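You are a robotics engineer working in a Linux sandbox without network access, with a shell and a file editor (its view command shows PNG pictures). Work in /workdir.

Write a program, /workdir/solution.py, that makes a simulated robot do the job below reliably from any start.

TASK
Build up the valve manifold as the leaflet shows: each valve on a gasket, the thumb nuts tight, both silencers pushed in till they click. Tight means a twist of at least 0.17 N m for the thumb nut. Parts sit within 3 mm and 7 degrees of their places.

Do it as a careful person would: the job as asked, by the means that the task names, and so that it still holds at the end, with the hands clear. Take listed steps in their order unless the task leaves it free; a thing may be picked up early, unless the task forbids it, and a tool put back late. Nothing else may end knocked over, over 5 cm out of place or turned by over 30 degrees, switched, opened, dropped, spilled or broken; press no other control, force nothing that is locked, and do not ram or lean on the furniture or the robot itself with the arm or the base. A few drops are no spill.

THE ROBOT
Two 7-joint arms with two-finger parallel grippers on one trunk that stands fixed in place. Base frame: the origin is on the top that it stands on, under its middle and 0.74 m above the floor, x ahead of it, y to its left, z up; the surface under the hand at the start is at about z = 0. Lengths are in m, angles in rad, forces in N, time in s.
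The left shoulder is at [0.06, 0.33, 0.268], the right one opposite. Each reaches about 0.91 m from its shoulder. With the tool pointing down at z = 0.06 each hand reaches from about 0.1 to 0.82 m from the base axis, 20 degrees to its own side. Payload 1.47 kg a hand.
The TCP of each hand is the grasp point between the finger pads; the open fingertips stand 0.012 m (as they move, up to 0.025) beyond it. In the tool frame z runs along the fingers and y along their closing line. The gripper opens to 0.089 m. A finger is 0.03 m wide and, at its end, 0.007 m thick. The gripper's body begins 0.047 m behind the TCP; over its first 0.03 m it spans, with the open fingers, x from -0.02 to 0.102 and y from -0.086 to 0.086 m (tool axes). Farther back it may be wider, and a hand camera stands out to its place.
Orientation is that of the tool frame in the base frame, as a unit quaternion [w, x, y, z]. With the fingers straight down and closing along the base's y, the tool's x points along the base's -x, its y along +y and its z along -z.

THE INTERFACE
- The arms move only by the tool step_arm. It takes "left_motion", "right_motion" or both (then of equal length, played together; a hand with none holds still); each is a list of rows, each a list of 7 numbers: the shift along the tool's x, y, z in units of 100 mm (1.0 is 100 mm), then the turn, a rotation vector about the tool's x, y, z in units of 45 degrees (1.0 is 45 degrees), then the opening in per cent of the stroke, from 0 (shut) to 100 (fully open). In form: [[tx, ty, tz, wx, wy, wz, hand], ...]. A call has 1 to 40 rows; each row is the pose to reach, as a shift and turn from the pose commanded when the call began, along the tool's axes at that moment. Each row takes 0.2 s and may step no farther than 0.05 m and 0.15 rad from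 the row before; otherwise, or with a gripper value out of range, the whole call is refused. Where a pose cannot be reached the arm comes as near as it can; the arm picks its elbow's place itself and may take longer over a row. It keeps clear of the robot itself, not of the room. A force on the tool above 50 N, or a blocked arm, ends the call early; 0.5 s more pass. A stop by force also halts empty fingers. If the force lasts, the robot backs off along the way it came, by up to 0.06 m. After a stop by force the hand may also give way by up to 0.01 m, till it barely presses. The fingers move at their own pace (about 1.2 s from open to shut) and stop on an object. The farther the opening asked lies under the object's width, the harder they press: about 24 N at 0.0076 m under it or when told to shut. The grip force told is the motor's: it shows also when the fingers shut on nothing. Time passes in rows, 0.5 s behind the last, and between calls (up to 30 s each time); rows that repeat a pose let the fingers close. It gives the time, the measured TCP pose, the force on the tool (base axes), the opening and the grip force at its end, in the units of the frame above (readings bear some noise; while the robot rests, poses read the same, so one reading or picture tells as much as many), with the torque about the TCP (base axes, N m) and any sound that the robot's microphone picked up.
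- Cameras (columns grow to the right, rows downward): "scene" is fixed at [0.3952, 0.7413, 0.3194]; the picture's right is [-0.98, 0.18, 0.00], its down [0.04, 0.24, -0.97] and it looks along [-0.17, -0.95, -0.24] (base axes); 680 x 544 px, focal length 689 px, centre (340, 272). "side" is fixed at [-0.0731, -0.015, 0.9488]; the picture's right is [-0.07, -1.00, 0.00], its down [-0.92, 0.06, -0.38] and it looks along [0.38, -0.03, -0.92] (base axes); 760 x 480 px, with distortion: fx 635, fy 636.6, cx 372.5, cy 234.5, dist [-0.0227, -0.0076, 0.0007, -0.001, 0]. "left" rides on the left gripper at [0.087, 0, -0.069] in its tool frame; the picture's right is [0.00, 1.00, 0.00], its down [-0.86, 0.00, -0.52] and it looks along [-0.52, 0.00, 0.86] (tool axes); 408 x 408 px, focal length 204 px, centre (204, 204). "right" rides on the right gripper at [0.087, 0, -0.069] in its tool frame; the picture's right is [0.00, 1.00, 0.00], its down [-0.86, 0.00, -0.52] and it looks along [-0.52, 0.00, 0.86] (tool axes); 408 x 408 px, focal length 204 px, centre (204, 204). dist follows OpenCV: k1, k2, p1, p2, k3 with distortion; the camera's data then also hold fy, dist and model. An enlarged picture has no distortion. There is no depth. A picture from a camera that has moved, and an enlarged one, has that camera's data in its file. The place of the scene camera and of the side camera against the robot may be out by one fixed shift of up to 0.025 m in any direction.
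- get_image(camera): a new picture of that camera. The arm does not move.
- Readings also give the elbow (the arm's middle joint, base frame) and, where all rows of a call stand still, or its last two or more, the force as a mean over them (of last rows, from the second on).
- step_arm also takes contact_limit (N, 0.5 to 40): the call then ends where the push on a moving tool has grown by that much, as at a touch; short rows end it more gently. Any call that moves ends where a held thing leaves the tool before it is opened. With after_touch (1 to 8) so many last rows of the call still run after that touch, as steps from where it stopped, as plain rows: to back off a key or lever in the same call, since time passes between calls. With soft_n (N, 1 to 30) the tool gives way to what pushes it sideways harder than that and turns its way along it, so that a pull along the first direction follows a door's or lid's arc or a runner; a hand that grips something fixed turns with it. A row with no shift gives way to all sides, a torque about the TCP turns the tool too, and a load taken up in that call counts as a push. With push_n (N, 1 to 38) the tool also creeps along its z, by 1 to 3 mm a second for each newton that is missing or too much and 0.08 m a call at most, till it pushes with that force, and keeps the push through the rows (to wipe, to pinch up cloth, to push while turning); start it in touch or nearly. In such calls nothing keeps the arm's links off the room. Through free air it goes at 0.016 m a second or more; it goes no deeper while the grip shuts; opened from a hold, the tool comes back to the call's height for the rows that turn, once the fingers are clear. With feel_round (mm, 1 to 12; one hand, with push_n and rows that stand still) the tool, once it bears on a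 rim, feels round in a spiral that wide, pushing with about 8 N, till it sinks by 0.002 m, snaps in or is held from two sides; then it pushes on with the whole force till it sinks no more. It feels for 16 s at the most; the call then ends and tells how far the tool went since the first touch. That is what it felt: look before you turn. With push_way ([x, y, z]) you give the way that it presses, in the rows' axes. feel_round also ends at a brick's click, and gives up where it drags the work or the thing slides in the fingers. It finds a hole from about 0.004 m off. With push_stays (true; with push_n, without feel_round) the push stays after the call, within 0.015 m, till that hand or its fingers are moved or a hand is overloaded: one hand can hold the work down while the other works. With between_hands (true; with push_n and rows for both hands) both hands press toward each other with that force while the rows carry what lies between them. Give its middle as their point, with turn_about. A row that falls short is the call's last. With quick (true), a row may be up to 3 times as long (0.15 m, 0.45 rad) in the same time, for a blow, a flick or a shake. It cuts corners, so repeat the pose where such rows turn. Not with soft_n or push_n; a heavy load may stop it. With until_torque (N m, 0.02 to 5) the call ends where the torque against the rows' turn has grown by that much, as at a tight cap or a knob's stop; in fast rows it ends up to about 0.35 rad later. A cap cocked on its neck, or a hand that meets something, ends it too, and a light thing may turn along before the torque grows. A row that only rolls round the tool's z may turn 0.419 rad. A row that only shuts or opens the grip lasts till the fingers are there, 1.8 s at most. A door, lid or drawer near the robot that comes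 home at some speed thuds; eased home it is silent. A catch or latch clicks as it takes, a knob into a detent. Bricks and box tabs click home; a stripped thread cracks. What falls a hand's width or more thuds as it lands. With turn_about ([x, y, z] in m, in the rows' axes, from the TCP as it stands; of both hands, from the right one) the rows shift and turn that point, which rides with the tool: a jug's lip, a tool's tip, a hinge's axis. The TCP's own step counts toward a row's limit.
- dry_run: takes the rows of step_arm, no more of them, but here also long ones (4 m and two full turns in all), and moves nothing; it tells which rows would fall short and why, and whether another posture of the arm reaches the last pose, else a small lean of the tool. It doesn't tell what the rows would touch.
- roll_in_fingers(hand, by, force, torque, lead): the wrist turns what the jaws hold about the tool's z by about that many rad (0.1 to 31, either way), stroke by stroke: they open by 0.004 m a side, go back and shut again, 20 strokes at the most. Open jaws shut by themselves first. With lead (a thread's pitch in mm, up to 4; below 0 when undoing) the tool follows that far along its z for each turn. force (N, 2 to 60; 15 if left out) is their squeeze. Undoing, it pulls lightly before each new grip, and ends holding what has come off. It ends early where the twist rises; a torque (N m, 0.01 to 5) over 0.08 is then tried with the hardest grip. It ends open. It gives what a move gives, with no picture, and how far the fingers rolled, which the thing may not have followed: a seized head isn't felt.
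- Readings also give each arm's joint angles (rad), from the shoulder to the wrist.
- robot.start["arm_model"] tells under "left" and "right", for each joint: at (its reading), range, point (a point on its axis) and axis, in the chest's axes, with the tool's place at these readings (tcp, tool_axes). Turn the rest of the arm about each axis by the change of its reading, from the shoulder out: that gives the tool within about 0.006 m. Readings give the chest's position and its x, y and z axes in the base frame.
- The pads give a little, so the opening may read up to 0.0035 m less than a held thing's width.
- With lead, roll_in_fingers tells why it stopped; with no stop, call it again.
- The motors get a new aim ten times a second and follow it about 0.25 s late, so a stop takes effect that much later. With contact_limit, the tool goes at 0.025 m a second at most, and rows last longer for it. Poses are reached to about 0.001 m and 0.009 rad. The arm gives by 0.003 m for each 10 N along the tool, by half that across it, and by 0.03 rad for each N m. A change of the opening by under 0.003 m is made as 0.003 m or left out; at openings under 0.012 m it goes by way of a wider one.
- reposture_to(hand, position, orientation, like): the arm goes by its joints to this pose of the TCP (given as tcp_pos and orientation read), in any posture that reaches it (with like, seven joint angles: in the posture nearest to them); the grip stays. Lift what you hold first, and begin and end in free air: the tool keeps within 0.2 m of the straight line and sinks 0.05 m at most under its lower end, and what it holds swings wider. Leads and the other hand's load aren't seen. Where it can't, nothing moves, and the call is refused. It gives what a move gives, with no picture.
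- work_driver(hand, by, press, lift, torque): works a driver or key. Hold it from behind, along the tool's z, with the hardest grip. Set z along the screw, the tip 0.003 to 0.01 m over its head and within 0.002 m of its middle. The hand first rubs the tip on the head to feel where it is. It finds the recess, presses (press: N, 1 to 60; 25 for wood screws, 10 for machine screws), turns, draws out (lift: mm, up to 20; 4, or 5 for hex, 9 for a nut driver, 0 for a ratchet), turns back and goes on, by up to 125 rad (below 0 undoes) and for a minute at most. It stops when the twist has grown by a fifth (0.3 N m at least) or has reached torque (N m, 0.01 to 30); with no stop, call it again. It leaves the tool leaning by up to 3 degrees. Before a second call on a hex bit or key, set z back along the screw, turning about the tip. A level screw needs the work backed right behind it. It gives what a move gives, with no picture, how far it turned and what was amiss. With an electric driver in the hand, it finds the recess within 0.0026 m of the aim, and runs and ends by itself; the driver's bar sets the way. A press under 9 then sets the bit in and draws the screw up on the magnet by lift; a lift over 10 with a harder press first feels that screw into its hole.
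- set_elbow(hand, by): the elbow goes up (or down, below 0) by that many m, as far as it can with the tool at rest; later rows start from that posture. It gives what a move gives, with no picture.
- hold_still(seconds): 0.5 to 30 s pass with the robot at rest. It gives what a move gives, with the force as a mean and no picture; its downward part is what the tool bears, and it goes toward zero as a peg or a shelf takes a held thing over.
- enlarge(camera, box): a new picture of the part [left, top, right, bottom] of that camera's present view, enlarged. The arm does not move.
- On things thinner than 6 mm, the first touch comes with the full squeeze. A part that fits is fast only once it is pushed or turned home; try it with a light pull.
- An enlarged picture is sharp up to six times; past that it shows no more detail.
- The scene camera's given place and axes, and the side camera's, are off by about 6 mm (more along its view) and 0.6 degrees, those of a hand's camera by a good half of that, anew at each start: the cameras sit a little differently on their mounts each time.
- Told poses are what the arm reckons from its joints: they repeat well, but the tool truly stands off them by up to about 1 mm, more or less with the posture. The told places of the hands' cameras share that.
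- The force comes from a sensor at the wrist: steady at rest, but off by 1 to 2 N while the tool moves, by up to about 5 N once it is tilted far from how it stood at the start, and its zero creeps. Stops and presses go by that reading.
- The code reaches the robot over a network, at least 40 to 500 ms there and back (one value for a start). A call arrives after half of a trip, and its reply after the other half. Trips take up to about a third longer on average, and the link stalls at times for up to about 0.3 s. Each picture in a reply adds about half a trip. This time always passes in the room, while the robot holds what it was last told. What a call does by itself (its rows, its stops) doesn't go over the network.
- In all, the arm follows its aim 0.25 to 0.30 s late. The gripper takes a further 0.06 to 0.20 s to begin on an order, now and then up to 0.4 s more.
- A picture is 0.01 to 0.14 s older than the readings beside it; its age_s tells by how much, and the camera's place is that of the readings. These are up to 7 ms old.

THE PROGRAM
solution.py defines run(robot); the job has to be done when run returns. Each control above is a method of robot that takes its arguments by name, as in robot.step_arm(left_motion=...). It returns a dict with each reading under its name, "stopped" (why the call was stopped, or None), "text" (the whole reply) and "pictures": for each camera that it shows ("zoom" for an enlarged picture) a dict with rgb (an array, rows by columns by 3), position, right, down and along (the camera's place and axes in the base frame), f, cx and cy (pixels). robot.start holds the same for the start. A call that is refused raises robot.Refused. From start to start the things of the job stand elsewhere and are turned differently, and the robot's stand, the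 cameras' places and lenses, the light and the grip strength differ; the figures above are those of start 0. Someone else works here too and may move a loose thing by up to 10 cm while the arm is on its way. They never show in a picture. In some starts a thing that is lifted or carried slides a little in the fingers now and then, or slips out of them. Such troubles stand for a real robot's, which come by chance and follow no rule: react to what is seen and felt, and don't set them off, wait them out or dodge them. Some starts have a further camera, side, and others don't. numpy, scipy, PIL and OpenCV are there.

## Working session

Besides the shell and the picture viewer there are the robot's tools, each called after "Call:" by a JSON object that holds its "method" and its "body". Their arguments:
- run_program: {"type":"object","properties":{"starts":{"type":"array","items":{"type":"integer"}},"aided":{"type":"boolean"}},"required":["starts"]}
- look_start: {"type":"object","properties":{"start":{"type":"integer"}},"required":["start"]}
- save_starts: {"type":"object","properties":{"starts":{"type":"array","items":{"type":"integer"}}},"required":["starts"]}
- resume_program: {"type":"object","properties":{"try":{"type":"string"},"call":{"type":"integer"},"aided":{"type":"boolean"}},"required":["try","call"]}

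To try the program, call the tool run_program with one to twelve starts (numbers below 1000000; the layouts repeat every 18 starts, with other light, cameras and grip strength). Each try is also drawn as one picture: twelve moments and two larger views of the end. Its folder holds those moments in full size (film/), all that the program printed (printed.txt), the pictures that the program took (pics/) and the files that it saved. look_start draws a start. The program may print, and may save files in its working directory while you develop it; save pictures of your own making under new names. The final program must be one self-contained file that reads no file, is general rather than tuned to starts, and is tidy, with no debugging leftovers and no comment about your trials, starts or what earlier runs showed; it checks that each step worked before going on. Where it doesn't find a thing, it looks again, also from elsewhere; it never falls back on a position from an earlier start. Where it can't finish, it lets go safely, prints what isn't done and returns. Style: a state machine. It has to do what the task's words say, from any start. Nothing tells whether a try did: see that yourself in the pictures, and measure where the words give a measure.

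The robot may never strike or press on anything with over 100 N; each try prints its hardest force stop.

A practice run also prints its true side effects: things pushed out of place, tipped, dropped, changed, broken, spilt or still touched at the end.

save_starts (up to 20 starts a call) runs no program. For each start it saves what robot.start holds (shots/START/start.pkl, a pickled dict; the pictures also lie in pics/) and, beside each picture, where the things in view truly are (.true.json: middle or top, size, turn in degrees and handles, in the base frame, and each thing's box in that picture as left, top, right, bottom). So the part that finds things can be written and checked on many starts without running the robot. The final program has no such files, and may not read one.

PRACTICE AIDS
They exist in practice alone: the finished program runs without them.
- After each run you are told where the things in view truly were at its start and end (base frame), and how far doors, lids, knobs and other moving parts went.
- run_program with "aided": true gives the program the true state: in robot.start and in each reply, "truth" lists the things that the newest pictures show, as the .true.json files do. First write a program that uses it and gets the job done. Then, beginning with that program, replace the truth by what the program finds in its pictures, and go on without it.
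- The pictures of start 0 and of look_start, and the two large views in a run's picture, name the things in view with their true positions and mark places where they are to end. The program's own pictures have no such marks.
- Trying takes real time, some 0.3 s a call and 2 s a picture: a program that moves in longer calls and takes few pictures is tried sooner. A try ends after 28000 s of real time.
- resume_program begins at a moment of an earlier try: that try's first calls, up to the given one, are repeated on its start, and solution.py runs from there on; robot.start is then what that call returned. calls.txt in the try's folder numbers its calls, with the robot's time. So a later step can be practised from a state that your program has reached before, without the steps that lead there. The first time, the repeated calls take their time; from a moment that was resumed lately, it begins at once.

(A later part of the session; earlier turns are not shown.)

```bash
cd /workdir && ls && wc -l src/*.py later/*.py src_v2/*.py && cat src/a_core.py
```

```text
__pycache__
armk.py
ba.py
cal0.pkl
collect.py
corr.pkl
dev.py
ds.py
ed.py
elb.py
exp1.py
exp_drop.py
farset.pkl
geo.py
harness.py
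kin.py
later
layouts.txt
ld.py
mkset.py
mont.py
oddposes.pkl
pics
runs
shots
show.py
solution.py
src
src_v1
src_v2
start0
stub.py
summ.py
t1.py
t_bias.py
t_far.py
t_fl.py
t_mf.py
t_moved.py
t_near.py
t_near2.py
t_nut.py
t_port.py
t_rep.py
t_shape.py
t_sl.py
t_spot.py
t_survey.py
t_survey2.py
v
v_drop.py
v_far.py
viewfit.py
   553 src/a_core.py
    79 src/b_manifold.py
   345 src/c_parts.py
   114 later/d_room.py
   418 later/e_job.py
   532 src_v2/a_core.py
    79 src_v2/b_manifold.py
   263 src_v2/c_parts.py
   114 src_v2/d_room.py
   418 src_v2/e_job.py
  2915 total
"""Builds the valve manifold: gaskets, valves, thumb nuts, silencers.

Each hand calibrates its camera on the port pattern of the manifold. Parts are
found by colour and shape, measured by fitting edge models to enlarged
pictures (where they lie, in the fingers and in place), and seated by feel.
"""
import itertools
from dataclasses import dataclass, field
from enum import Enum, auto
from typing import Callable

import cv2
import numpy as np
from scipy.optimize import least_squares
from scipy.spatial.transform import Rotation

MM = 1e-3
DEG = np.pi / 180


class Trouble(Exception):
    """A step did not work out."""


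# ------------------------------------------------------------------ poses (4 x 4)

def pose(rotation=np.eye(3), position=(0, 0, 0)):
    T = np.eye(4)
    T[:3, :3], T[:3, 3] = rotation, position
    return T


def shift(x=0.0, y=0.0, z=0.0):
    return pose(position=(x, y, z))


def turn(x=0.0, y=0.0, z=0.0):
    return pose(Rotation.from_rotvec([x, y, z]).as_matrix())


def nudge(v):
    """The pose of a shift v[:3] and a rotation vector v[3:]."""
    return pose(Rotation.from_rotvec(v[3:6]).as_matrix(), v[:3])


def as_vector(T):
    return np.r_[T[:3, 3], Rotation.from_matrix(T[:3, :3]).as_rotvec()]


def inv(T):
    return pose(T[:3, :3].T, -T[:3, :3].T @ T[:3, 3])


def place(T, points):
    return np.asarray(points, float) @ T[:3, :3].T + T[:3, 3]


def heading(T):
    return np.arctan2(T[1, 0], T[0, 0])


def lean(T):
    """The angle between the pose's z axis and the vertical."""
    return np.arccos(np.clip(T[2, 2], -1, 1))


def wrap(angle):
    return (angle + np.pi) % (2 * np.pi) - np.pi


def unit(v):
    return v / (np.linalg.norm(v, axis=-1, keepdims=True) + 1e-12)


def flat(x, y, z, yaw=0.0):
    return shift(x, y, z) @ turn(z=yaw)


def alike(A, B):
    way = as_vector(inv(A) @ B)
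    return np.linalg.norm(way[:3]) < 8 * MM and np.linalg.norm(way[3:]) < 0.4


def raised(T, by):
    return shift(z=by) @ T


DOWN = turn(y=np.pi)


def tool_pose(position, yaw=0.0, tilt=0.0):
    """Fingers down, looking along yaw; a tilt above 0 brings the camera over the fingers."""
    return flat(*position, yaw) @ DOWN @ turn(y=tilt)


# ------------------------------------------------------------------ the gripper

STROKE = 0.0889
FINGER_HALF_WIDTH = 15 * MM
LENS_F, LENS_SIZE = 204.3, 408
CLEAR_HEIGHT = 0.1  # above all that stands on the manifold and in the trays
ELBOW_ROOM = 0.45   # farther out to its side, an elbow may meet the wall
PARKING, HUB = (0.32, 0.44, 0.28), (0.33, 0.12, 0.2)  # y toward the hand's own side
MOST_COST = 60
LENS_MOUNT = pose(np.array([[0, -0.855, -0.5186], [1, 0, 0], [0, -0.5186, 0.855]]), (0.087, 0, -0.07))


def tool_yaw(T):
    return np.arctan2(-T[0, 1], T[1, 1])


def looking_at(point, distance, yaw, tilt):
    """The tool pose whose camera looks straight at the point."""
    T = tool_pose((0, 0, 0), yaw, tilt)
    return shift(*(point - place(T @ LENS_MOUNT, (0, 0, distance)))) @ T


def fingertip(opening):
    """How far the fingertips stand beyond the TCP; they swing on 55 mm links."""
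    return np.sqrt(0.055 ** 2 - (0.0355 - (STROKE - opening) / 2) ** 2) - 0.030


def gripper_boxes(opening):
    """Body and fingers as (low corner, high corner) in the tool frame."""
    inner, tip, half = opening / 2, fingertip(opening), FINGER_HALF_WIDTH
    boxes = [((-0.02, -0.086, -0.2), (0.045, 0.086, -0.047))]
    for side in (-1, 1):
        for thick, low, high in ((0.008, tip - 0.008, tip), (0.012, tip - 0.04, tip - 0.008), (0.04, -0.05, tip - 0.04)):
            y = sorted((side * inner, side * (inner + thick)))
            boxes.append(((-half, y[0], low), (half, y[1], high)))
    return boxes


CAMERA_AND_WRIST = [((0, -0.04, -0.15), (0.11, 0.04, -0.043)), ((-0.06, -0.06, -0.32), (0.06, 0.06, -0.1))]


def hull(opening):
    """The corners of everything that moves with the tool."""
    return np.array([corner for box in gripper_boxes(opening) + CAMERA_AND_WRIST for corner in itertools.product(*zip(*box))])


def clearance(tool, opening, obstacles):
    """How near the hand comes to the obstacles (points) in this pose; all but the fingers count as 4 mm thicker."""
    local = place(inv(tool), obstacles)
    local = local[np.all((local > (-0.08, -0.11, -0.34)) & (local < (0.13, 0.11, 0.045)), 1)]
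    gaps = []
    for low, high in gripper_boxes(opening) + CAMERA_AND_WRIST:
        beyond = np.maximum(low - local, local - high)
        gap = np.linalg.norm(np.maximum(beyond, 0), axis=1) + np.minimum(beyond.max(1), 0)
        gaps.append(gap.min(initial=1) - (4 * MM if high[2] < -0.03 else 0))
    return min(gaps)


# ------------------------------------------------------------------ the arm

class Arm:
    """The joints of one arm. Along straight lines its elbow wanders, so long moves go to a posture worked out here."""

    def __init__(self, model, chest, side):
        self.chest, self.side, self.zero = chest, side, np.array(model["at"])
        self.points, self.axes = np.array(model["point"]), unit(np.array(model["axis"]))
        self.low, self.high = np.array(model["range"]).T
        self.tool = pose(np.array(model["tool_axes"]).T, model["tcp"])

    def forward(self, joints):
        """The tool's pose, and a point and the axis of each joint."""
        T, points, axes = self.chest, [], []
        turns = Rotation.from_rotvec(self.axes * (joints - self.zero)[:, None]).as_matrix()
        for point, axis, rotation in zip(self.points, self.axes, turns):
            points.append(place(T, point))
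            axes.append(T[:3, :3] @ axis)
            T = T @ pose(rotation, point - rotation @ point)
        return T @ self.tool, np.array(points), np.array(axes)

    def solve(self, target, joints):
        """From these joints on, those that reach the pose with the third one kept as it is; or None."""
        ease = np.array([1, 1, 0, 1, 1, 1, 3])
        for _ in range(30):
            T, points, axes = self.forward(joints)
            error = np.r_[target[:3, 3] - T[:3, 3], 0.25 * as_vector(target @ inv(T))[3:]]
            if np.linalg.norm(error) < 0.5 * MM:
                return joints
            slopes = np.c_[np.cross(axes, T[:3, 3] - points), 0.25 * axes] * ease[:, None]
            joints = joints + ease * (slopes @ np.linalg.solve(slopes.T @ slopes + (1e-5 + 0.5 * error @ error) * np.eye(6), error))
        return None

    def elbow_out(self, joints):
        return self.side * self.forward(joints)[1][3, 1]

    def strain(self, joints):
        """The cost of how near this posture is to the limits of the arm and how far its elbow leans."""
        if joints is None:
            return np.inf
        shoulder, elbow, wrist = self.forward(joints)[1][[1, 3, 5]]
        aside = abs(unit(np.cross(wrist - shoulder, (0, 0, 1))) @ (elbow - shoulder))
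        margins = np.r_[np.minimum(joints - self.low, self.high - joints), joints[1] + 1.3, joints[3] - 0.4, 3.11 - joints[3],
                        3 * (ELBOW_ROOM - self.side * elbow[1]), 3 * (0.22 - aside)]
        if margins.min() < 0.03:
            return np.inf
        return 30 * np.sum(np.maximum(0.25 - margins, 0) ** 2) + aside / 0.1 + abs(joints[6]) / 6

    def posture(self, first, then):
        """The easiest posture in the first pose from which the arm can go straight on to the other, as (strain, joints)."""
        x, y, _ = first[:3, 3] - place(self.chest, self.points[0])
        best = np.inf, None
        for swivel in (0, 0.5, -0.5, 1, -1, 1.5, -1.5):
            if abs(swivel) >= best[0]:
                break
            joints = self.solve(first, np.array([-self.side * np.arctan2(y, x) - swivel, -0.2, swivel, 2.3, 0, 1.2, 0]))
            if joints is not None:
                joints[6] = wrap(joints[6])
                strain = abs(swivel) / 2 + max(self.strain(joints), self.strain(self.solve(then, joints)))
                best = min(best, (strain, joints), key=lambda pair: pair[0])
        return best


# ------------------------------------------------------------------ pictures

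def behind(points, eye, low, high, margin):
    """Which points a block, grown by margin, hides from the eye."""
    rays = points - eye + 1e-12
    a, b = (np.subtract(low, margin) - eye) / rays, (np.add(high, margin) - eye) / rays
    enter, leave = np.minimum(a, b).max(-1), np.maximum(a, b).min(-1)
    return (enter < leave) & (enter < 1) & (leave > 0)


class View:
    """One picture of a hand camera, with the corrected place of that camera."""

    def __init__(self, picture, correction, tool, opening):
        self.rgb = picture["rgb"].astype(np.float32)
        self.f, self.centre = picture["f"], np.array([picture["cx"], picture["cy"]])
        axes = Rotation.from_matrix(np.stack([picture["right"], picture["down"], picture["along"]], 1))
        self.told = pose(axes.as_matrix(), picture["position"])
        self.camera = self.told @ correction
        self.tool = tool
        self.screens = [(tool, box) for box in gripper_boxes(opening)]

    @property
    def eye(self):
        return self.camera[:3, 3]

    def depth(self, points):
        return (np.asarray(points) - self.eye) @ self.camera[:3, 2]

    def project(self, points):
        local = place(inv(self.camera), points)
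        return self.centre + self.f * local[..., :2] / np.maximum(local[..., 2:], 1e-3)

    def on_level(self, pixels, z):
        """Where the rays of these pixels meet the level z."""
        xy = (np.asarray(pixels, float) - self.centre) / self.f
        rays = np.concatenate([xy, np.ones_like(xy[..., :1])], -1) @ self.camera[:3, :3].T
        return self.eye + rays * (z - self.eye[2]) / np.minimum(rays[..., 2:], -0.05)

    def sees(self, points, margin=0.5 * MM):
        """Which points are in the picture and not behind the gripper or another screen."""
        points = np.asarray(points, float)
        pixels = self.project(points)
        seen = np.all((pixels > 2) & (pixels < np.array(self.rgb.shape[1::-1]) - 2), -1) & (self.depth(points) > 0.01)
        for frame, box in self.screens:
            seen &= ~behind(place(inv(frame), points), place(inv(frame), self.eye), *box, margin)
        return seen

    def at(self, pixels, image=None):
        """The values of the picture, or of an image of its size, at these pixels."""
        image = self.rgb if image is None else image
        grid = (np.asarray(pixels) - 0.5).astype(np.float32)
        rows = grid.reshape(-1, grid.shape[-2], 2)
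        values = cv2.remap(image, rows[..., 0], rows[..., 1], cv2.INTER_LINEAR, borderMode=cv2.BORDER_REPLICATE)
        return values.reshape(grid.shape[:-1] + image.shape[2:])


class Hand:
    """One arm with its gripper and camera. Moves are given as poses in the base frame."""

    def __init__(self, robot, name, readings):
        self.robot, self.name, self.readings = robot, name, readings
        self.side = 1 if name == "left" else -1
        chest = pose(np.transpose(readings["chest axes"]), readings["chest position"])
        self.arm = Arm(readings["arm_model"][name], chest, self.side)
        self.tall_things = ROBOT_POINTS
        self.out_of_reach = []        # poses that the arm turned out not to reach
        self.correction = np.eye(4)   # of the camera's told place
        self.manifold = None          # as this hand's camera and joints measure it
        self.load = None              # the part in the fingers, with its pose in the tool frame
        self.opening = self.width
        self.aim, self.samples = self.tcp, 1

    def reading(self, what):
        return self.readings[f"{self.name}_{what}"]

    @property
    def tcp(self):
        w, x, y, z = self.reading("orientation")
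        return pose(Rotation.from_quat([x, y, z, w]).as_matrix(), self.reading("tcp_pos"))

    @property
    def width(self):
        return self.reading("grip_width")

    @property
    def joints(self):
        return np.array(self.reading("joint angles"))

    def call(self, control, **arguments):
        try:
            reply = getattr(self.robot, control)(**arguments)
        except self.robot.Refused as refusal:
            raise Trouble(f"{control} was refused: {refusal}") from None
        self.readings.update({key: value for key, value in reply.items() if key != "pictures"})
        return reply

    def resync(self):
        """After a call that moves the commanded pose by itself, it is taken from the readings."""
        self.aim, self.samples = self.tcp, 1

    def rows_to(self, targets, step, spin):
        """Rows along straight lines through the targets, as poses."""
        poses, last = [], self.aim
        for target in targets:
            way = as_vector(inv(last) @ target)
            count = int(max(np.linalg.norm(way[:3]) / step, np.linalg.norm(way[3:]) / spin) + 0.999)
            poses += [last @ nudge(way * (i + 1) / count) for i in range(count)]
            last = target
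        return poses or [last]

    def row(self, target):
        way = as_vector(inv(self.aim) @ target)
        return [*(way[:3] * 10), *(way[3:] / (np.pi / 4)), float(np.clip(100 * self.opening / STROKE, 0, 100))]

    def play(self, poses, **options):
        """Plays the poses as rows. Gives the reply of the last call made."""
        for first in range(0, len(poses), 40):
            part = poses[first:first + 40]
            reply = self.call("step_arm", **{f"{self.name}_motion": [self.row(T) for T in part]}, **options)
            if reply["stopped"] or "push_n" in options or "soft_n" in options:
                self.resync()
                break
            self.aim = part[-1]
        return reply

    def go(self, *targets, step=0.04, spin=0.14, settle=2):
        """Moves through free air."""
        poses = self.rows_to(targets, step, spin)
        reply = self.play(poses + poses[-1:] * settle)
        if reply["stopped"]:
            raise Trouble(f"the {self.name} hand was stopped: {reply['stopped']}")
        error = as_vector(inv(self.aim) @ self.tcp)
        if np.linalg.norm(error[:3]) > 6 * MM or np.linalg.norm(error[3:]) > 3 * DEG:
            self.resync()
            raise Trouble(f"the {self.name} hand fell short of its pose")
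        if settle:  # The joints stop in small steps around the commanded pose, so the readings' mean tells it.
            self.samples = min(self.samples + 1, 6)
            self.aim = self.aim @ nudge(error / self.samples)

    def lowest(self, T):
        return place(T, np.vstack([hull(self.opening)] + ([self.load.points] if self.load else [])))[:, 2].min()

    def lifted(self, T, more=0.0):
        """The pose, raised until the hand and its load are clear of all parts."""
        return raised(T, max(0.0, CLEAR_HEIGHT + more - self.lowest(T)))

    def strain(self, target):
        """The cost of travelling to the target; endless if the arm doesn't reach it."""
        if any(alike(target, T) for T in self.out_of_reach):
            return np.inf
        return self.arm.posture(self.lifted(target), target)[0]

    def swings_clear(self, start, end):
        """Whether the way through the joints from one posture to the other keeps hand and elbow off the room."""
        for joints in np.linspace(start, end, 15)[1:-1]:
            T = self.arm.forward(joints)[0]
            if (self.lowest(T) < CLEAR_HEIGHT - 10 * MM or clearance(T, self.opening, self.tall_things) < 0
                    or self.arm.elbow_out(joints) > max(ELBOW_ROOM + 0.02, self.arm.elbow_out(start))):
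                return False
        return True

    def swing_over(self, target):
        """Goes up, and through the joints to above the target. Tells whether it found a way."""
        for more in np.arange(0, 0.2, 0.025):
            start, end = self.lifted(self.aim, more), self.lifted(target, more)
            first, last = self.arm.solve(start, self.joints), self.arm.posture(end, target)[1]
            if first is not None and last is not None and self.swings_clear(first, last):
                break
        else:
            return False
        self.go(start, settle=0)
        qx, qy, qz, qw = Rotation.from_matrix(end[:3, :3]).as_quat()
        try:
            reply = self.call("reposture_to", hand=self.name, position=list(end[:3, 3]), orientation=[qw, qx, qy, qz], like=list(last))
        except Trouble:
            return False
        self.resync()
        if reply["stopped"]:
            raise Trouble(f"the {self.name} hand was stopped: {reply['stopped']}")
        return True

    def travel(self, target, above=0.0, settle=2):
        """Goes across all parts and comes down to above the target. Tells whether the arm reaches the target."""
        hub = tool_pose(np.multiply(HUB, (1, self.side, 1)), self.side * np.pi)
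        if self.strain(target) < np.inf and (self.swing_over(target) or self.swing_over(hub) and self.swing_over(target)):
            if "fall short" not in self.call("dry_run", **{f"{self.name}_motion": [self.row(target)]})["text"]:
                self.go(raised(target, above), settle=settle)
                return True
        self.out_of_reach.append(target)
        return False

    def reach(self, options, above=0.0, settle=2):
        """Travels to the easiest of the options, which are (cost, target, ...), and gives it without its cost."""
        options = sorted(options, key=lambda option: option[0])
        while True:
            least, best = MOST_COST, None
            for option in itertools.takewhile(lambda option: option[0] < least, options):
                total = option[0] + self.strain(option[1])
                if total < least:
                    least, best = total, option
            if best is None:
                raise Trouble(f"the {self.name} arm reaches none of the poses that would do")
            if self.travel(best[1], above, settle):
                return best[1:]

    def park(self):
        self.out_of_reach.clear()
        self.reach([(0, tool_pose(np.multiply(PARKING, (1, self.side, 1)), self.side * yaw * DEG)) for yaw in (90, 45, 135)], settle=0)

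    def feel(self, target, force, step=2 * MM):
        """Moves toward the target until the push has grown by force. Tells whether it touched."""
        return bool(self.play(self.rows_to([target], step, 0.05), contact_limit=force)["stopped"])

    def grip(self, opening):
        self.opening = opening
        self.play([self.aim])

    def look(self, point=None, radius=None):
        """A picture of the hand's camera, enlarged to a ball around the point if one is given."""
        if point is None:
            picture = self.call("get_image", camera=self.name)["pictures"][self.name]
        else:
            x, y, z = place(inv(self.tcp @ LENS_MOUNT @ self.correction), point)
            z = max(z, 0.02)
            half = int(np.clip(LENS_F * radius * np.hypot(z, np.hypot(x, y)) / z ** 2, LENS_SIZE / 12, LENS_SIZE / 2))
            u, v = (int(np.clip(LENS_SIZE / 2 + LENS_F * c / z, half, LENS_SIZE - half)) for c in (x, y))
            picture = self.call("enlarge", camera=self.name, box=[u - half, v - half, u + half, v + half])["pictures"]["zoom"]
        return View(picture, self.correction, self.tcp, self.width)


# ------------------------------------------------------------------ edge models

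def edges(points, along, across, sign):
    """Edge samples as rows: point, direction of the edge, way to its dark side, 1 if that side is known."""
    points = np.asarray(points, float)
    return np.c_[points, np.broadcast_to(along, points.shape), np.broadcast_to(across, points.shape), np.full(len(points), sign)]


def ring(x, y, z, radius, dark=None, count=16, arc=(0, 2 * np.pi)):
    """A level circle, in mm; dark is "in", "out" or None."""
    a = arc[0] + (np.arange(count) + 0.5) / count * (arc[1] - arc[0])
    out = np.c_[np.cos(a), np.sin(a), np.zeros(count)]
    return edges((np.array([x, y, z]) + radius * out) * MM, np.cross([0, 0, 1], out), -out if dark == "in" else out, dark is not None)


def line(start, end, dark=(0, 0, 0), spacing=2.5):
    """A straight edge, in mm; dark is the way to its dark side."""
    start, end = np.array(start, float), np.array(end, float)
    count = max(2, int(np.linalg.norm(end - start) / spacing))
    points = start + (end - start) * ((np.arange(count) + 0.5) / count)[:, None]
    return edges(points * MM, unit(end - start), dark, any(dark))


def frame(x0, x1, y, z, dark=1):
    """A level rectangle, in mm, dark outside (1), inside (-1) or either (0)."""
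    return np.vstack([line((x0, -y, z), (x1, -y, z), (0, -dark, 0)), line((x0, y, z), (x1, y, z), (0, dark, 0)),
                      line((x0, -y, z), (x0, y, z), (-dark, 0, 0)), line((x1, -y, z), (x1, y, z), (dark, 0, 0))])


def edge_normals(view, samples, T):
    """The samples' pixels, the directions of their edges in the picture and the ways to their dark sides."""
    points = place(T, samples[:, :3])
    pixels = view.project(points)
    along = unit(view.project(points + 1e-4 * samples[:, 3:6] @ T[:3, :3].T) - pixels)
    across = view.project(points + 1e-4 * samples[:, 6:9] @ T[:3, :3].T) - pixels
    normals = along[:, ::-1] * [1, -1]
    return pixels, along, normals * np.where(np.sum(normals * across, 1) < 0, -1, 1)[:, None]


def find_edges(view, channel, samples, T, reach):
    """Seeks each visible sample's edge across its image. Gives samples, normals, pixels found and contrasts."""
    samples = samples[view.sees(place(T, samples[:, :3]))]
    if not len(samples):
        return samples, np.zeros((0, 2)), np.zeros((0, 2)), np.zeros(0)
    pixels, along, normals = edge_normals(view, samples, T)
    span = max(reach * view.f / view.depth(T[:3, 3]), 2.5)
    offsets = np.linspace(-span, span, 25)
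    gap = max(1.0, span / 12)
    smooth = cv2.GaussianBlur(view.rgb, (0, 0), 0.8 * gap)
    probes = pixels[:, None] + offsets[:, None] * normals[:, None]
    drop = sum(view.at(probes - gap * normals[:, None] + k * along[:, None], smooth)
               - view.at(probes + gap * normals[:, None] + k * along[:, None], smooth) for k in (-1.5, 0, 1.5)) / 3
    strength = np.where(samples[:, 9:] > 0, drop @ channel, np.linalg.norm(drop, axis=2) / np.sqrt(3))
    peak = (strength[:, 1:-1] >= strength[:, :-2]) & (strength[:, 1:-1] > strength[:, 2:])
    best = 1 + np.argmax(np.where(peak, strength[:, 1:-1], 0) * (1 - 0.6 * (offsets[1:-1] / span) ** 2), 1)
    rows = np.arange(len(best))
    before, top, after = (strength[rows, best + k] for k in (-1, 0, 1))
    fine = np.clip(0.5 * (before - after) / np.minimum(before - 2 * top + after, -1e-6), -0.5, 0.5)
    found = pixels + (offsets[best] + fine * (offsets[1] - offsets[0]))[:, None] * normals
    return samples, normals, found, np.where(peak[rows, best - 1], top, 0)


@dataclass
class Fit:
    pose: np.ndarray
    share: float = 0.0  # of the model's visible edge samples that were found
    count: int = 1      # of these samples

    @property
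    def merit(self):
        """Of two poses that fit alike, the better one explains more of the picture."""
        return self.count * (self.share - 0.5)


def fit_edges(views, model, channel, guess, slack, reaches=(3, 2, 1, 0.6), faint=3.0):
    """Moves the guessed pose until the model's edges lie on those in the views.

    model gives the edge samples for an eye in the part's frame. slack is how far the guess may be
    out, along (mm) and about (degrees) the part's axes.
    """
    slack = np.array(slack) * np.repeat([MM, DEG], 3) + 1e-7
    v = np.zeros(6)

    def misses(v, matches):
        T = guess @ nudge(v)
        return np.concatenate([np.sum((view.project(place(T, s[:, :3])) - found) * normals, 1)
                               * view.depth(place(T, s[:, :3])) / view.f for view, (s, normals, found, _) in matches])

    for reach in reaches:
        T = guess @ nudge(v)
        matches = [(view, find_edges(view, channel, model(place(inv(T), view.eye)), T, reach * MM)) for view in views]
        contrast = np.concatenate([match[3] for _, match in matches])
        if np.sum(contrast > faint) < 10:
            return Fit(T)
        trust = np.clip(contrast / faint - 0.7, 0, 1)
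        for width in np.array([0.6, 0.3, 0.2, 0.2]) * reach * MM:
            miss = misses(v, matches)
            slopes = np.stack([(misses(v + 1e-5 * e, matches) - miss) / 1e-5 for e in np.eye(6)], 1)
            weights = trust / (1 + (miss / width) ** 2) ** 2 / (2 * width) ** 2
            v = v - np.linalg.solve(slopes.T @ (weights[:, None] * slopes) + np.diag(slack ** -2),
                                    slopes.T @ (weights * miss) + v / slack ** 2)
    pixel = np.concatenate([view.depth(place(T, match[0][:, :3])) / view.f for view, match in matches])
    return Fit(guess @ nudge(v), np.mean((contrast > faint) & (np.abs(misses(v, matches)) < 0.3 * MM + 0.5 * pixel)), len(contrast))


GREY = np.full(3, 1 / 3)
```

```bash
cd /workdir && cat src/b_manifold.py && cat src/c_parts.py
```

```text
# ------------------------------------------------------------------ the manifold
# Its frame: origin at the foot of the middle stud, x away from the fittings, y toward station 1.

MANIFOLD_TOP = 33.5 * MM
STATIONS = (50, 0, -50)
EXHAUSTS = (104, -104)
STUD_HEIGHT = 42 * MM
STATION_PORTS = [(x, y) for x in (-11, 11, 21) for y in (-5, 5)]
PORTS = np.array([(x, y + station, 0) for station in STATIONS for x, y in STATION_PORTS]) * MM


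def port_spots(view):
    """The pixels of round black spots on bare metal that have the size of the manifold's ports."""
    scale = view.f / max(view.eye[2] - MANIFOLD_TOP, 0.05)
    around = cv2.medianBlur(view.rgb.astype(np.uint8), 2 * int(7 * MM * scale) + 3).astype(np.float32) + 1
    shade = cv2.GaussianBlur(view.rgb.mean(2), (0, 0), 0.6) / around.mean(2)
    window = np.ones((2 * int(3 * MM * scale) + 1,) * 2, np.uint8)
    deepest = cv2.erode(shade, window)
    darkness = np.where((deepest < 0.7) & (around.min(2) > 0.7 * around.max(2)), 0.5 * (1 + deepest) - shade, -0.2)
    dark = cv2.resize(darkness, None, fx=3, fy=3, interpolation=cv2.INTER_CUBIC) > 0
    spots = []
    for outline in cv2.findContours(dark.astype(np.uint8), cv2.RETR_LIST, cv2.CHAIN_APPROX_NONE)[0]:
        if not 12 < len(outline) < 600:
            continue
        rim = view.on_level((outline[:, 0] + 0.5) / 3, MANIFOLD_TOP)[:, :2]
        middle = rim.mean(0)
        a, b, c = np.linalg.lstsq(np.c_[2 * (rim - middle), np.ones(len(rim))], np.sum((rim - middle) ** 2, 1), rcond=None)[0]
        radii = np.linalg.norm(rim - middle - (a, b), axis=1)
        if 1.5 * MM < radii.mean() < 2.5 * MM + 0.5 / scale and radii.std() < 0.1 * MM + 0.15 / scale:
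            spots.append(view.project(np.r_[middle + (a, b), MANIFOLD_TOP]))
    return np.reshape(spots, (-1, 2))


def match_ports(spots, near=None):
    """Lays the port pattern on spots (x, y). Gives the manifold's pose and (spot, port) pairs, or None."""
    best = (12 if near is None else 7, None)  # unless its place is known, all three stations have to show
    spots, ports = spots[:, 0] + 1j * spots[:, 1], PORTS[:, 0] + 1j * PORTS[:, 1]
    for i, j in itertools.permutations(range(len(spots)), 2):
        for pitch in (6, 12):
            factor = (spots[j] - spots[i]) / (ports[pitch] - ports[0])
            if abs(abs(factor) - 1) > 0.12:
                continue
            for k in range(len(ports) - pitch):
                origin = spots[i] - factor * ports[k]
                if near is not None and abs(origin - complex(*near[:2, 3])) > 20 * MM:
                    continue
                gaps = np.abs(spots[:, None] - origin - factor * ports)
                hits = gaps.min(1) < 1.5 * MM
                worth = hits.sum() - gaps.min(1)[hits].mean() / (2 * MM)
                if worth > best[0]:
                    pairs = np.c_[np.flatnonzero(hits), gaps.argmin(1)[hits]]
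                    best = (worth, (flat(origin.real, origin.imag, MANIFOLD_TOP, np.angle(factor)), pairs))
    return best[1]


def sight_ports(view, near=None):
    """The manifold's rough pose in this view, with the pixels of the ports seen and their places on it."""
    pixels = port_spots(view)
    match = match_ports(view.on_level(pixels, MANIFOLD_TOP), near)
    return match and (match[0], pixels[match[1][:, 0]], PORTS[match[1][:, 1]])


def solve_camera(sightings, rough):
    """The camera's offset from its told place and the manifold's pose, from (view, pixels, ports) sightings."""
    def manifold(x):
        return rough @ nudge(x[6:])

    def misses(x):
        rows = [x[:3] / (4 * MM), x[3:6] / (0.5 * DEG), [x[8] / (1 * MM)], x[9:11] / (0.15 * DEG)]
        for view, pixels, ports in sightings:
            view.camera = view.told @ nudge(x[:6])
            points = place(manifold(x), ports)
            rows.append((view.on_level(pixels, points[:, 2:]) - points)[:, :2].ravel() / (0.4 * MM))
        return np.concatenate(rows)

    solution = least_squares(misses, np.zeros(12), x_scale=1e-3, loss="soft_l1", f_scale=1.5)
    return nudge(solution.x[:6]), manifold(solution.x), np.std(misses(solution.x)[9:]) * 0.4 * MM


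# ------------------------------------------------------------------ the parts
# Their frames: origin in the middle of the underside (of gasket and valve: under the stud hole),
# z up as built in, x away from the pin hole. Their shapes are given in mm.

GASKET_THICK, VALVE_HEIGHT, NUT_WIDTH, STEM_LENGTH = 3 * MM, 28 * MM, 24 * MM, 14.5 * MM
TRAY_HALF, TRAY_FLOOR, TRAY_RIM = np.array([74.5, 92]) * MM, 5 * MM, 12 * MM
HUES = {"red": 10, "yellow": 46, "green": 130, "blue": 220}
CHROMA = {"red": np.array([1, -0.7, -0.3]), "blue": np.array([-0.8, -0.2, 1]),
          "green": np.array([-0.7, 1, -0.3]), "yellow": np.array([0.6, 0.4, -1])}
GASKET_BODY, VALVE_BODY, SOLENOID = ((-32, -13, 0), (32, 13, 3)), ((-32, -13, 0), (32, 13, 28)), ((32, -12, 2), (54, 12, 26))
NUT_PROFILE = ((0, 6, 7), (6.4, 15.6, 11.7))  # low, high, radius
SILENCER_PROFILE = ((1, 14.5, 3.9), (14.5, 22.5, 7.6), (22.5, 49, 7.5))
X, Y, Z = np.eye(3)


def block(low, high, eye, coloured=True, spacing=2.5):
    """The edges of a block that the eye sees; beyond the outline of a coloured one there is less colour."""
    limits, found = np.array([low, high], float), [np.zeros((0, 10))]
    for a, b in ((0, 1), (1, 2), (2, 0)):
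        for i, j in itertools.product((0, 1), repeat=2):
            ways = np.array([(X, Y, Z)[a] * (2 * i - 1), (X, Y, Z)[b] * (2 * j - 1)])
            start, end = limits.copy()
            start[a], start[b] = end[a], end[b] = limits[i, a], limits[j, b]
            facing = ways @ unit(eye / MM - (start + end) / 2)
            if facing.max() > 0.15 and facing.min() < 0.02:
                found.append(line(start, end, ways[facing.argmin()] * coloured, spacing))
            elif facing.min() > 0.15 and coloured:
                found.append(line(start, end))
    return np.vstack(found)


def faces_seen(eye, top):
    """The height of the top or of the underside, if the eye sees it well enough."""
    return [z for z, way in ((top, 1), (0, -1)) if way * unit(eye / MM - z * Z)[2] > 0.2]


def flanks(low, high, radius, eye):
    """The two lines that bound a cylinder as the eye sees it."""
    angles = np.arctan2(eye[1], eye[0]) + np.array([-1, 1]) * np.arccos(min(radius * MM / (np.hypot(*eye[:2]) + 1e-9), 0.85))
    return np.vstack([line((x, y, low), (x, y, high), spacing=1.5) for x, y in radius * np.c_[np.cos(angles), np.sin(angles)]])


def gasket_edges(eye):
    holes = [(0, 0, 3.45), (-22, 0, 2.95)] + [(x, y, 2.25) for x, y in STATION_PORTS]
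    return np.vstack([block(*GASKET_BODY, eye)] + [ring(x, y, z, r, "in", 12) for x, y, r in holes for z in faces_seen(eye, 3)])


def valve_edges(eye):
    found = [block(*VALVE_BODY, eye), block(*SOLENOID, eye, False, 6)]
    for z in faces_seen(eye, 28):
        found += [ring(0, 0, z, 3.65, "in", 20), ring(-22, 0, z, 3.15, "in", 20)] + [frame(14.1, 30.4, 10.2, z, -1)] * (z > 0)
    found = np.vstack(found)
    for box in (VALVE_BODY, SOLENOID):
        found = found[~behind(found[:, :3], eye, *np.multiply(box, MM), -0.3 * MM)]
    return found


def nut_edges(eye):
    found = [ring(0, 0, z, 3.3, None, 28) for z in faces_seen(eye, 16)]
    for low, high, radius in NUT_PROFILE:
        found += [ring(0, 0, z, radius, None, int(2.8 * radius)) for z in (low, high)] + [flanks(low, high, radius, eye)]
    found = np.vstack(found)
    rays = found[:, None, :3] / MM + unit(eye - found[:, None, :3]) * np.arange(1, 25, 1.5)[:, None]
    radii, heights = np.hypot(rays[..., 0], rays[..., 1]), rays[..., 2]
    hidden = [(radii < radius - 0.3) & (low < heights) & (heights < high) for low, high, radius in NUT_PROFILE]
    return found[~np.any(hidden, (0, 2))]


def silencer_edges(eye):
    """The outline of the turned body as the eye sees it, and the line between its black and white."""
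    x, y, height = eye / MM
    toward, distance = np.arctan2(y, x), max(np.hypot(x, y), 9)
    near, far = (toward - 1.3, toward + 1.3), (toward + np.pi - 1.3, toward + np.pi + 1.3)
    found = [ring(0, 0, 22.5, 7.5, None, 14, near), ring(0, 0, 51, 6, None, 12, far if height > 51 else near)]
    if height < 14.5 + 0.5 * distance:
        found.append(ring(0, 0, 0, 3, None, 8, near if height > 0 else far))
    for low, high, radius in SILENCER_PROFILE:
        under_collar = np.clip(7 * (height - high) / distance, 0, 11) if high < 15 else 0
        found.append(flanks(low, high - under_collar, radius, eye))
    return np.vstack(found)


def grid(xs, ys, zs):
    return np.array(list(itertools.product(xs, ys, zs)), float) * MM


def skin(low, high, spacing=4.5):
    """Points all over the faces of a block."""
    points = grid(*(np.unique(np.linspace(a, b, int((b - a) / spacing) + 2)) for a, b in zip(low, high)))
    return points[np.any(np.isclose(points / MM, low) | np.isclose(points / MM, high), 1)]


def slab(x0, x1, y0, y1, z, spacing=4.5):
    return skin((x0, y0, z), (x1, y1, z), spacing)


def circles(radius, *heights):
    return np.vstack([ring(0, 0, z, radius, count=int(2 * radius))[:, :3] for z in heights])


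@dataclass
class Grip:
    """Where the pads may close on a part (mm): along which of its axes, over what width and how far past the point."""
    point: tuple
    axis: np.ndarray
    width: float
    depths: tuple
    cost: float = 0.0


@dataclass(eq=False)
class Kind:
    name: str
    edges: Callable
    colour: str        # or None, for bare metal and for black and white
    bulk: np.ndarray   # points all over it
    middle: np.ndarray
    rests: list        # how it may lie on a flat top: (its axis that points up, regrips that it is then from being built in)
    grips: list

    @property
    def is_round(self):
        return self.colour is None

    @property
    def channel(self):
        """The mix of colours in which its edges show best."""
        return CHROMA.get(self.colour, GREY)

    def rest_height(self, rotation):
        """How high its middle is above what it lies on."""
        return -((self.bulk - self.middle) @ rotation[2]).min()


GASKET = Kind("gasket", gasket_edges, "red", skin(*GASKET_BODY), 1.5 * MM * Z, [(Z, 0), (-Z, 0)],
              [Grip((x, 0, 1.5), Y, 26, (4.5,), abs(x) / 6) for x in (0, -18, 18)] + [Grip((0, 0, 1.5), X, 64, (4.5,), 3)])
VALVES = {colour: Kind(f"{colour} valve", valve_edges, colour, np.vstack([skin(*VALVE_BODY), skin(*SOLENOID)]), 14 * MM * Z,
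                       [(Z, 0), (Y, 1), (-Y, 1), (X, 1), (-X, 1), (-Z, 2)],
                       [Grip((x, 0, 14), axis, width, (6,), abs(x) / 8) for x in (0, -16, 16) for axis, width in ((Y, 26), (Z, 28))]
                       + [Grip((11, 0, 14), X, 86, (6,), 6)])
          for colour in ("blue", "yellow", "green")}
NUT = Kind("thumb nut", nut_edges, None, np.vstack([circles(7, 0, 16), circles(12, 6, 11, 16)]), 10 * MM * Z,
           [(Z, 0), (X, 1), (-Z, 2)], [Grip((0, 0, 11), Y, 24, (6, 3))])
SILENCER = Kind("silencer", silencer_edges, None, np.vstack([circles(4, *range(0, 15, 3)), circles(8, *range(15, 52, 3))]), 30 * MM * Z,
                [(X, 0), (Z, np.inf)],
                [Grip((0, 0, z), Y, 15, (6.5, 3.5), abs(z - 36) / 20) for z in range(12, 57, 4)] + [Grip((0, 0, 25.5), Z, 51, (6, 3.5), 3)])
KINDS = [GASKET, *VALVES.values(), NUT, SILENCER]


@dataclass(eq=False)
class Part:
    kind: Kind
    pose: np.ndarray
    views: list = field(default_factory=list)  # in which it was found
    sureness: float = 1.0

    @property
    def points(self):
        return place(self.pose, self.kind.bulk)

    @property
    def middle(self):
        return place(self.pose, self.kind.middle)

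    def covers(self, point, view):
        """Whether the point lies within the part's outline in this view."""
        outline = cv2.convexHull(view.project(self.points).astype(np.float32))
        return cv2.pointPolygonTest(outline, tuple(view.project(point)), True) > -3


# ------------------------------------------------------------------ finding parts

def ramp(value, zero, one):
    return np.clip((value - zero) / (one - zero), 0, 1).astype(np.float32)


def coloured(view, colour):
    """Which pixels have this colour."""
    hue, saturation, value = cv2.split(cv2.cvtColor(cv2.GaussianBlur(view.rgb, (0, 0), 0.6) / 255, cv2.COLOR_RGB2HSV))
    return (saturation > 0.36) & (value > 0.16) & (np.abs((hue - HUES[colour] + 180) % 360 - 180) < (36 if HUES[colour] > 90 else 18))


def disc(radius):
    return cv2.getStructuringElement(cv2.MORPH_ELLIPSE, (2 * int(radius + 0.5) + 1,) * 2)


class Outlines:
    """For each pixel of a view and each of 16 directions: whether an edge lies near it, of any sort or with its dark side that way."""

    def __init__(self, view, channel, point):
        self.view, self.scale = view, MM * view.f / view.depth(point)
        smooth = cv2.GaussianBlur(np.log(view.rgb + 25), (0, 0), max(0.8, 0.4 * self.scale))
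        down, right = np.multiply(np.gradient(smooth, axis=(0, 1)), self.scale)
        across = [right * np.cos(a) + down * np.sin(a) for a in np.arange(16) * np.pi / 8]
        sizes, signed = [np.linalg.norm(slope, axis=2) / np.sqrt(3) for slope in across[:8]], [-slope @ channel for slope in across]
        strengths = [sizes[k % 8] - 2 * sizes[(k + 4) % 8] for k in range(16)] + [signed[k] - 2 * np.abs(signed[k - 4]) for k in range(16)]
        self.maps = np.array([cv2.GaussianBlur(cv2.dilate(ramp(strength, 0.008, 0.035), disc(self.scale)), (0, 0), 0.6 * self.scale)
                              for strength in strengths])

    def match(self, kind, rotation, middles):
        """The share of the part's edge samples that show if it lies turned like this, for each place of its middle; and their count."""
        view, T = self.view, pose(rotation, middles.mean(0)) @ shift(*-kind.middle)
        samples = kind.edges(place(inv(T), view.eye))
        normals = edge_normals(view, samples, T)[2]
        layers = np.round(np.arctan2(normals[:, 1], normals[:, 0]) * 8 / np.pi).astype(int) % 16 + 16 * samples[:, 9].astype(int)
        offsets, shares = (samples[:, :3] - kind.middle) @ rotation.T, np.full(len(middles), float(len(samples) > 30))
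        for stride in (len(samples) // 16, 1) if shares.any() else ():
            alive = shares > 0.45
            pixels = np.clip(view.project(middles[alive, None] + offsets[::stride]), 0, len(view.rgb) - 1).astype(int)
            shares[alive] = self.maps[layers[::stride], pixels[..., 1], pixels[..., 0]].mean(1)
        return shares, len(samples)


def upward(axis):
    """The least turn that brings this axis of a part upright."""
    return turn(x=np.pi) if axis[2] < -0.999 else nudge(np.r_[0, 0, 0, unit(np.cross(axis, Z)) * np.arccos(axis[2])])


def attitudes(kind, strewn):
    """The rotations to try: how the part is laid out or, if strewn, any way that it may have fallen."""
    if kind.is_round:
        leans = np.arange(0, 181, 22.5) if strewn else (0, 90, 180) if kind is NUT else (0, 90)
        poses = [turn(z=yaw) @ turn(y=angle * DEG) for angle in leans
                 for yaw in np.linspace(0, 2 * np.pi, int(np.sin(angle * DEG) * (19 if kind is NUT else 35)) + 1, False)]
    else:
        rolls = (range(-60, 61, 30) if kind is GASKET else range(0, 360, 30)) if strewn else [0]
        poses = [turn(z=yaw * DEG) @ turn(y=pitch * DEG) @ turn(x=roll * DEG) for yaw in range(0, 360, 10) for roll in rolls
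                 for pitch in ((0, -25, 25) if strewn and roll % 90 == 0 else [0])]
        if strewn and kind is not GASKET:
            poses += [turn(z=yaw * DEG) @ upward(end) for yaw in range(0, 360, 15) for end in (X, -X)]
    return [T[:3, :3] for T in poses]


def best_fit(views, kind, guesses, slack, enough=1.0):
    """Fits the part from one guess after another, until a large enough share of its edges is found."""
    fits = []
    for guess in guesses:
        fits.append(fit_edges(views, kind.edges, kind.channel, guess, np.multiply(slack, (1, 1, 1, 1, 1, not kind.is_round))))
        if fits[-1].share >= enough:
            break
    return max(fits, key=lambda fit: fit.merit)


def measure(views, kind, guesses, rise, tilt):
    """Fits a loose part, whose height may be out by rise (mm) and whose lean by tilt (degrees)."""
    fits = [best_fit(views, kind, [T], (np.abs(T[:3, :3].T) @ [[4, tilt], [4, tilt], [rise, 10]]).T.ravel()) for T in guesses]
    return max(fits, key=lambda fit: fit.merit)


def hunches(view, kind, floor, strewn):
    """Where parts of this kind may lie, as (share of edges near their places, part); floor gives the height of what is under them."""
    outlines = Outlines(view, kind.channel, view.on_level(np.full(2, len(view.rgb) / 2), 0.02))

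    def around(image, radius):
        patch = disc(radius * outlines.scale)
        return cv2.filter2D(image.astype(np.float32), -1, patch / patch.sum())[::2, ::2]

    if kind.is_round:
        likely = (around(coloured(view, "yellow"), 6) < 0.45) & (around(outlines.maps[:16].max(0), 14) > 0.25)
    else:
        likely = around(coloured(view, kind.colour), 10) > 0.45
    pixels = 2 * np.argwhere(likely)[:, ::-1] + 0.5
    pixels = pixels[view.sees(view.on_level(pixels, 0.02))]
    tiles = pixels // 68 @ (1, 100)
    for here in (pixels[tiles == tile] for tile in np.unique(tiles)):
        levels = floor(view, here)
        for rotation in attitudes(kind, strewn):
            middles = view.on_level(here, levels[:, None] + kind.rest_height(rotation))
            shares = outlines.match(kind, rotation, middles)[0]
            while shares.max() > 0.6:
                best = shares.argmax()
                yield shares[best], Part(kind, pose(rotation, middles[best]) @ shift(*-kind.middle), [view])
                shares[np.linalg.norm(middles - middles[best], axis=1) < 15 * MM] = 0


def survey(view, kinds, floor, strewn=False):
    """The parts that seem to be in the view, the surest first."""
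    found = []
    for kind in kinds:
        guesses = sorted(hunches(view, kind, floor, strewn), key=lambda hunch: -hunch[0])
        for _ in range(6):
            if guesses:
                score, part = guesses[0]
                gaps = np.linalg.norm([other.middle - part.middle for _, other in guesses], axis=1)
                rivals = [other.pose for (_, other), gap in zip(guesses, gaps) if gap < 8 * MM][:3]
                fit = measure([view], kind, rivals, 3 if kind.is_round else 15, 10 if strewn else 1)
                part.pose, part.sureness = fit.pose, (score + fit.share) / 2
                found.append(part)
                guesses = [guess for guess, gap in zip(guesses, gaps) if gap > 15 * MM]
    parts = []
    for part in sorted(found, key=lambda part: -part.sureness):
        if part.sureness > 0.6 and not any(other.covers(part.middle, view) for other in parts):
            parts.append(part)
    return parts


def locate(part, strewn=False):
    """Seeks the part about the ray of the view that found it, and fits it to all its views."""
    kind, far, aside = part.kind, part.views[0], 9 if strewn else 2
    ray = far.on_level(far.project(part.middle), part.middle[2] + np.arange(-30, 36, 2)[:, None] * MM)
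    places = (ray[ray[:, 2] > -2 * MM, None] + slab(-aside, aside, -aside, aside, 0, 2.1)).reshape(-1, 3)
    all_outlines, guesses = [Outlines(view, kind.channel, part.middle) for view in part.views], []
    for rotation in attitudes(kind, strewn):
        middles, merits = places, np.zeros(len(places))
        for outlines in all_outlines:
            if len(middles):
                shares, count = outlines.match(kind, rotation, middles)
                middles, merits = middles[shares > 0.45], (merits + count * (shares - 0.5))[shares > 0.45]
        if len(middles):
            guesses.append((merits.max(), pose(rotation, middles[merits.argmax()]) @ shift(*-kind.middle)))
    guesses.sort(key=lambda guess: -guess[0])
    return measure(part.views, kind, [part.pose] + [T for _, T in guesses[:10 if strewn else 3]], 4, 12 if strewn else 1)


def blobs(mask):
    """The outlines of the mask's patches, largest first."""
    outlines = cv2.findContours(mask.astype(np.uint8), cv2.RETR_EXTERNAL, cv2.CHAIN_APPROX_NONE)[0]
    return sorted((outline[:, 0] for outline in outlines), key=cv2.contourArea, reverse=True)


def find_tray(view):
    """The pose of the yellow tray, if all of it is in the view."""
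    for outline in blobs(coloured(view, "yellow"))[:1]:
        rim = view.on_level(outline + 0.5, TRAY_RIM)[:, :2]
        corners = cv2.boxPoints(cv2.minAreaRect(rim.astype(np.float32)))
        short, long = sorted(corners[1:3] - corners[:2], key=np.linalg.norm)
        if np.allclose([np.linalg.norm(short), np.linalg.norm(long)], 2 * TRAY_HALF, atol=8 * MM):
            return flat(*corners.mean(0), 0, np.arctan(short[1] / short[0]))
    return None


def valve_order(view, manifold):
    """The valves' colours from left to right, from the largest drawing that has all three in a row, or None."""
    found = []
    for colour in VALVES:
        drawn = [(colour, view.on_level(outline.mean(0), 0.03), cv2.contourArea(outline)) for outline in blobs(coloured(view, colour))]
        found.append([blob for blob in drawn if blob[1][0] > manifold[0, 3] + 0.12 and blob[2] > 20][:5])
    for triple in sorted(itertools.product(*found), key=lambda triple: -min(blob[2] for blob in triple)):
        colours, (left, middle, right), _ = zip(*sorted(triple, key=lambda blob: -blob[1][1]))
        span = left - right
        if 0.02 < span[1] < 0.09 and abs(span[0]) < 0.6 * span[1] and np.linalg.norm((left + right) / 2 - middle) < 0.2 * span[1]:
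            return colours
    return None
```

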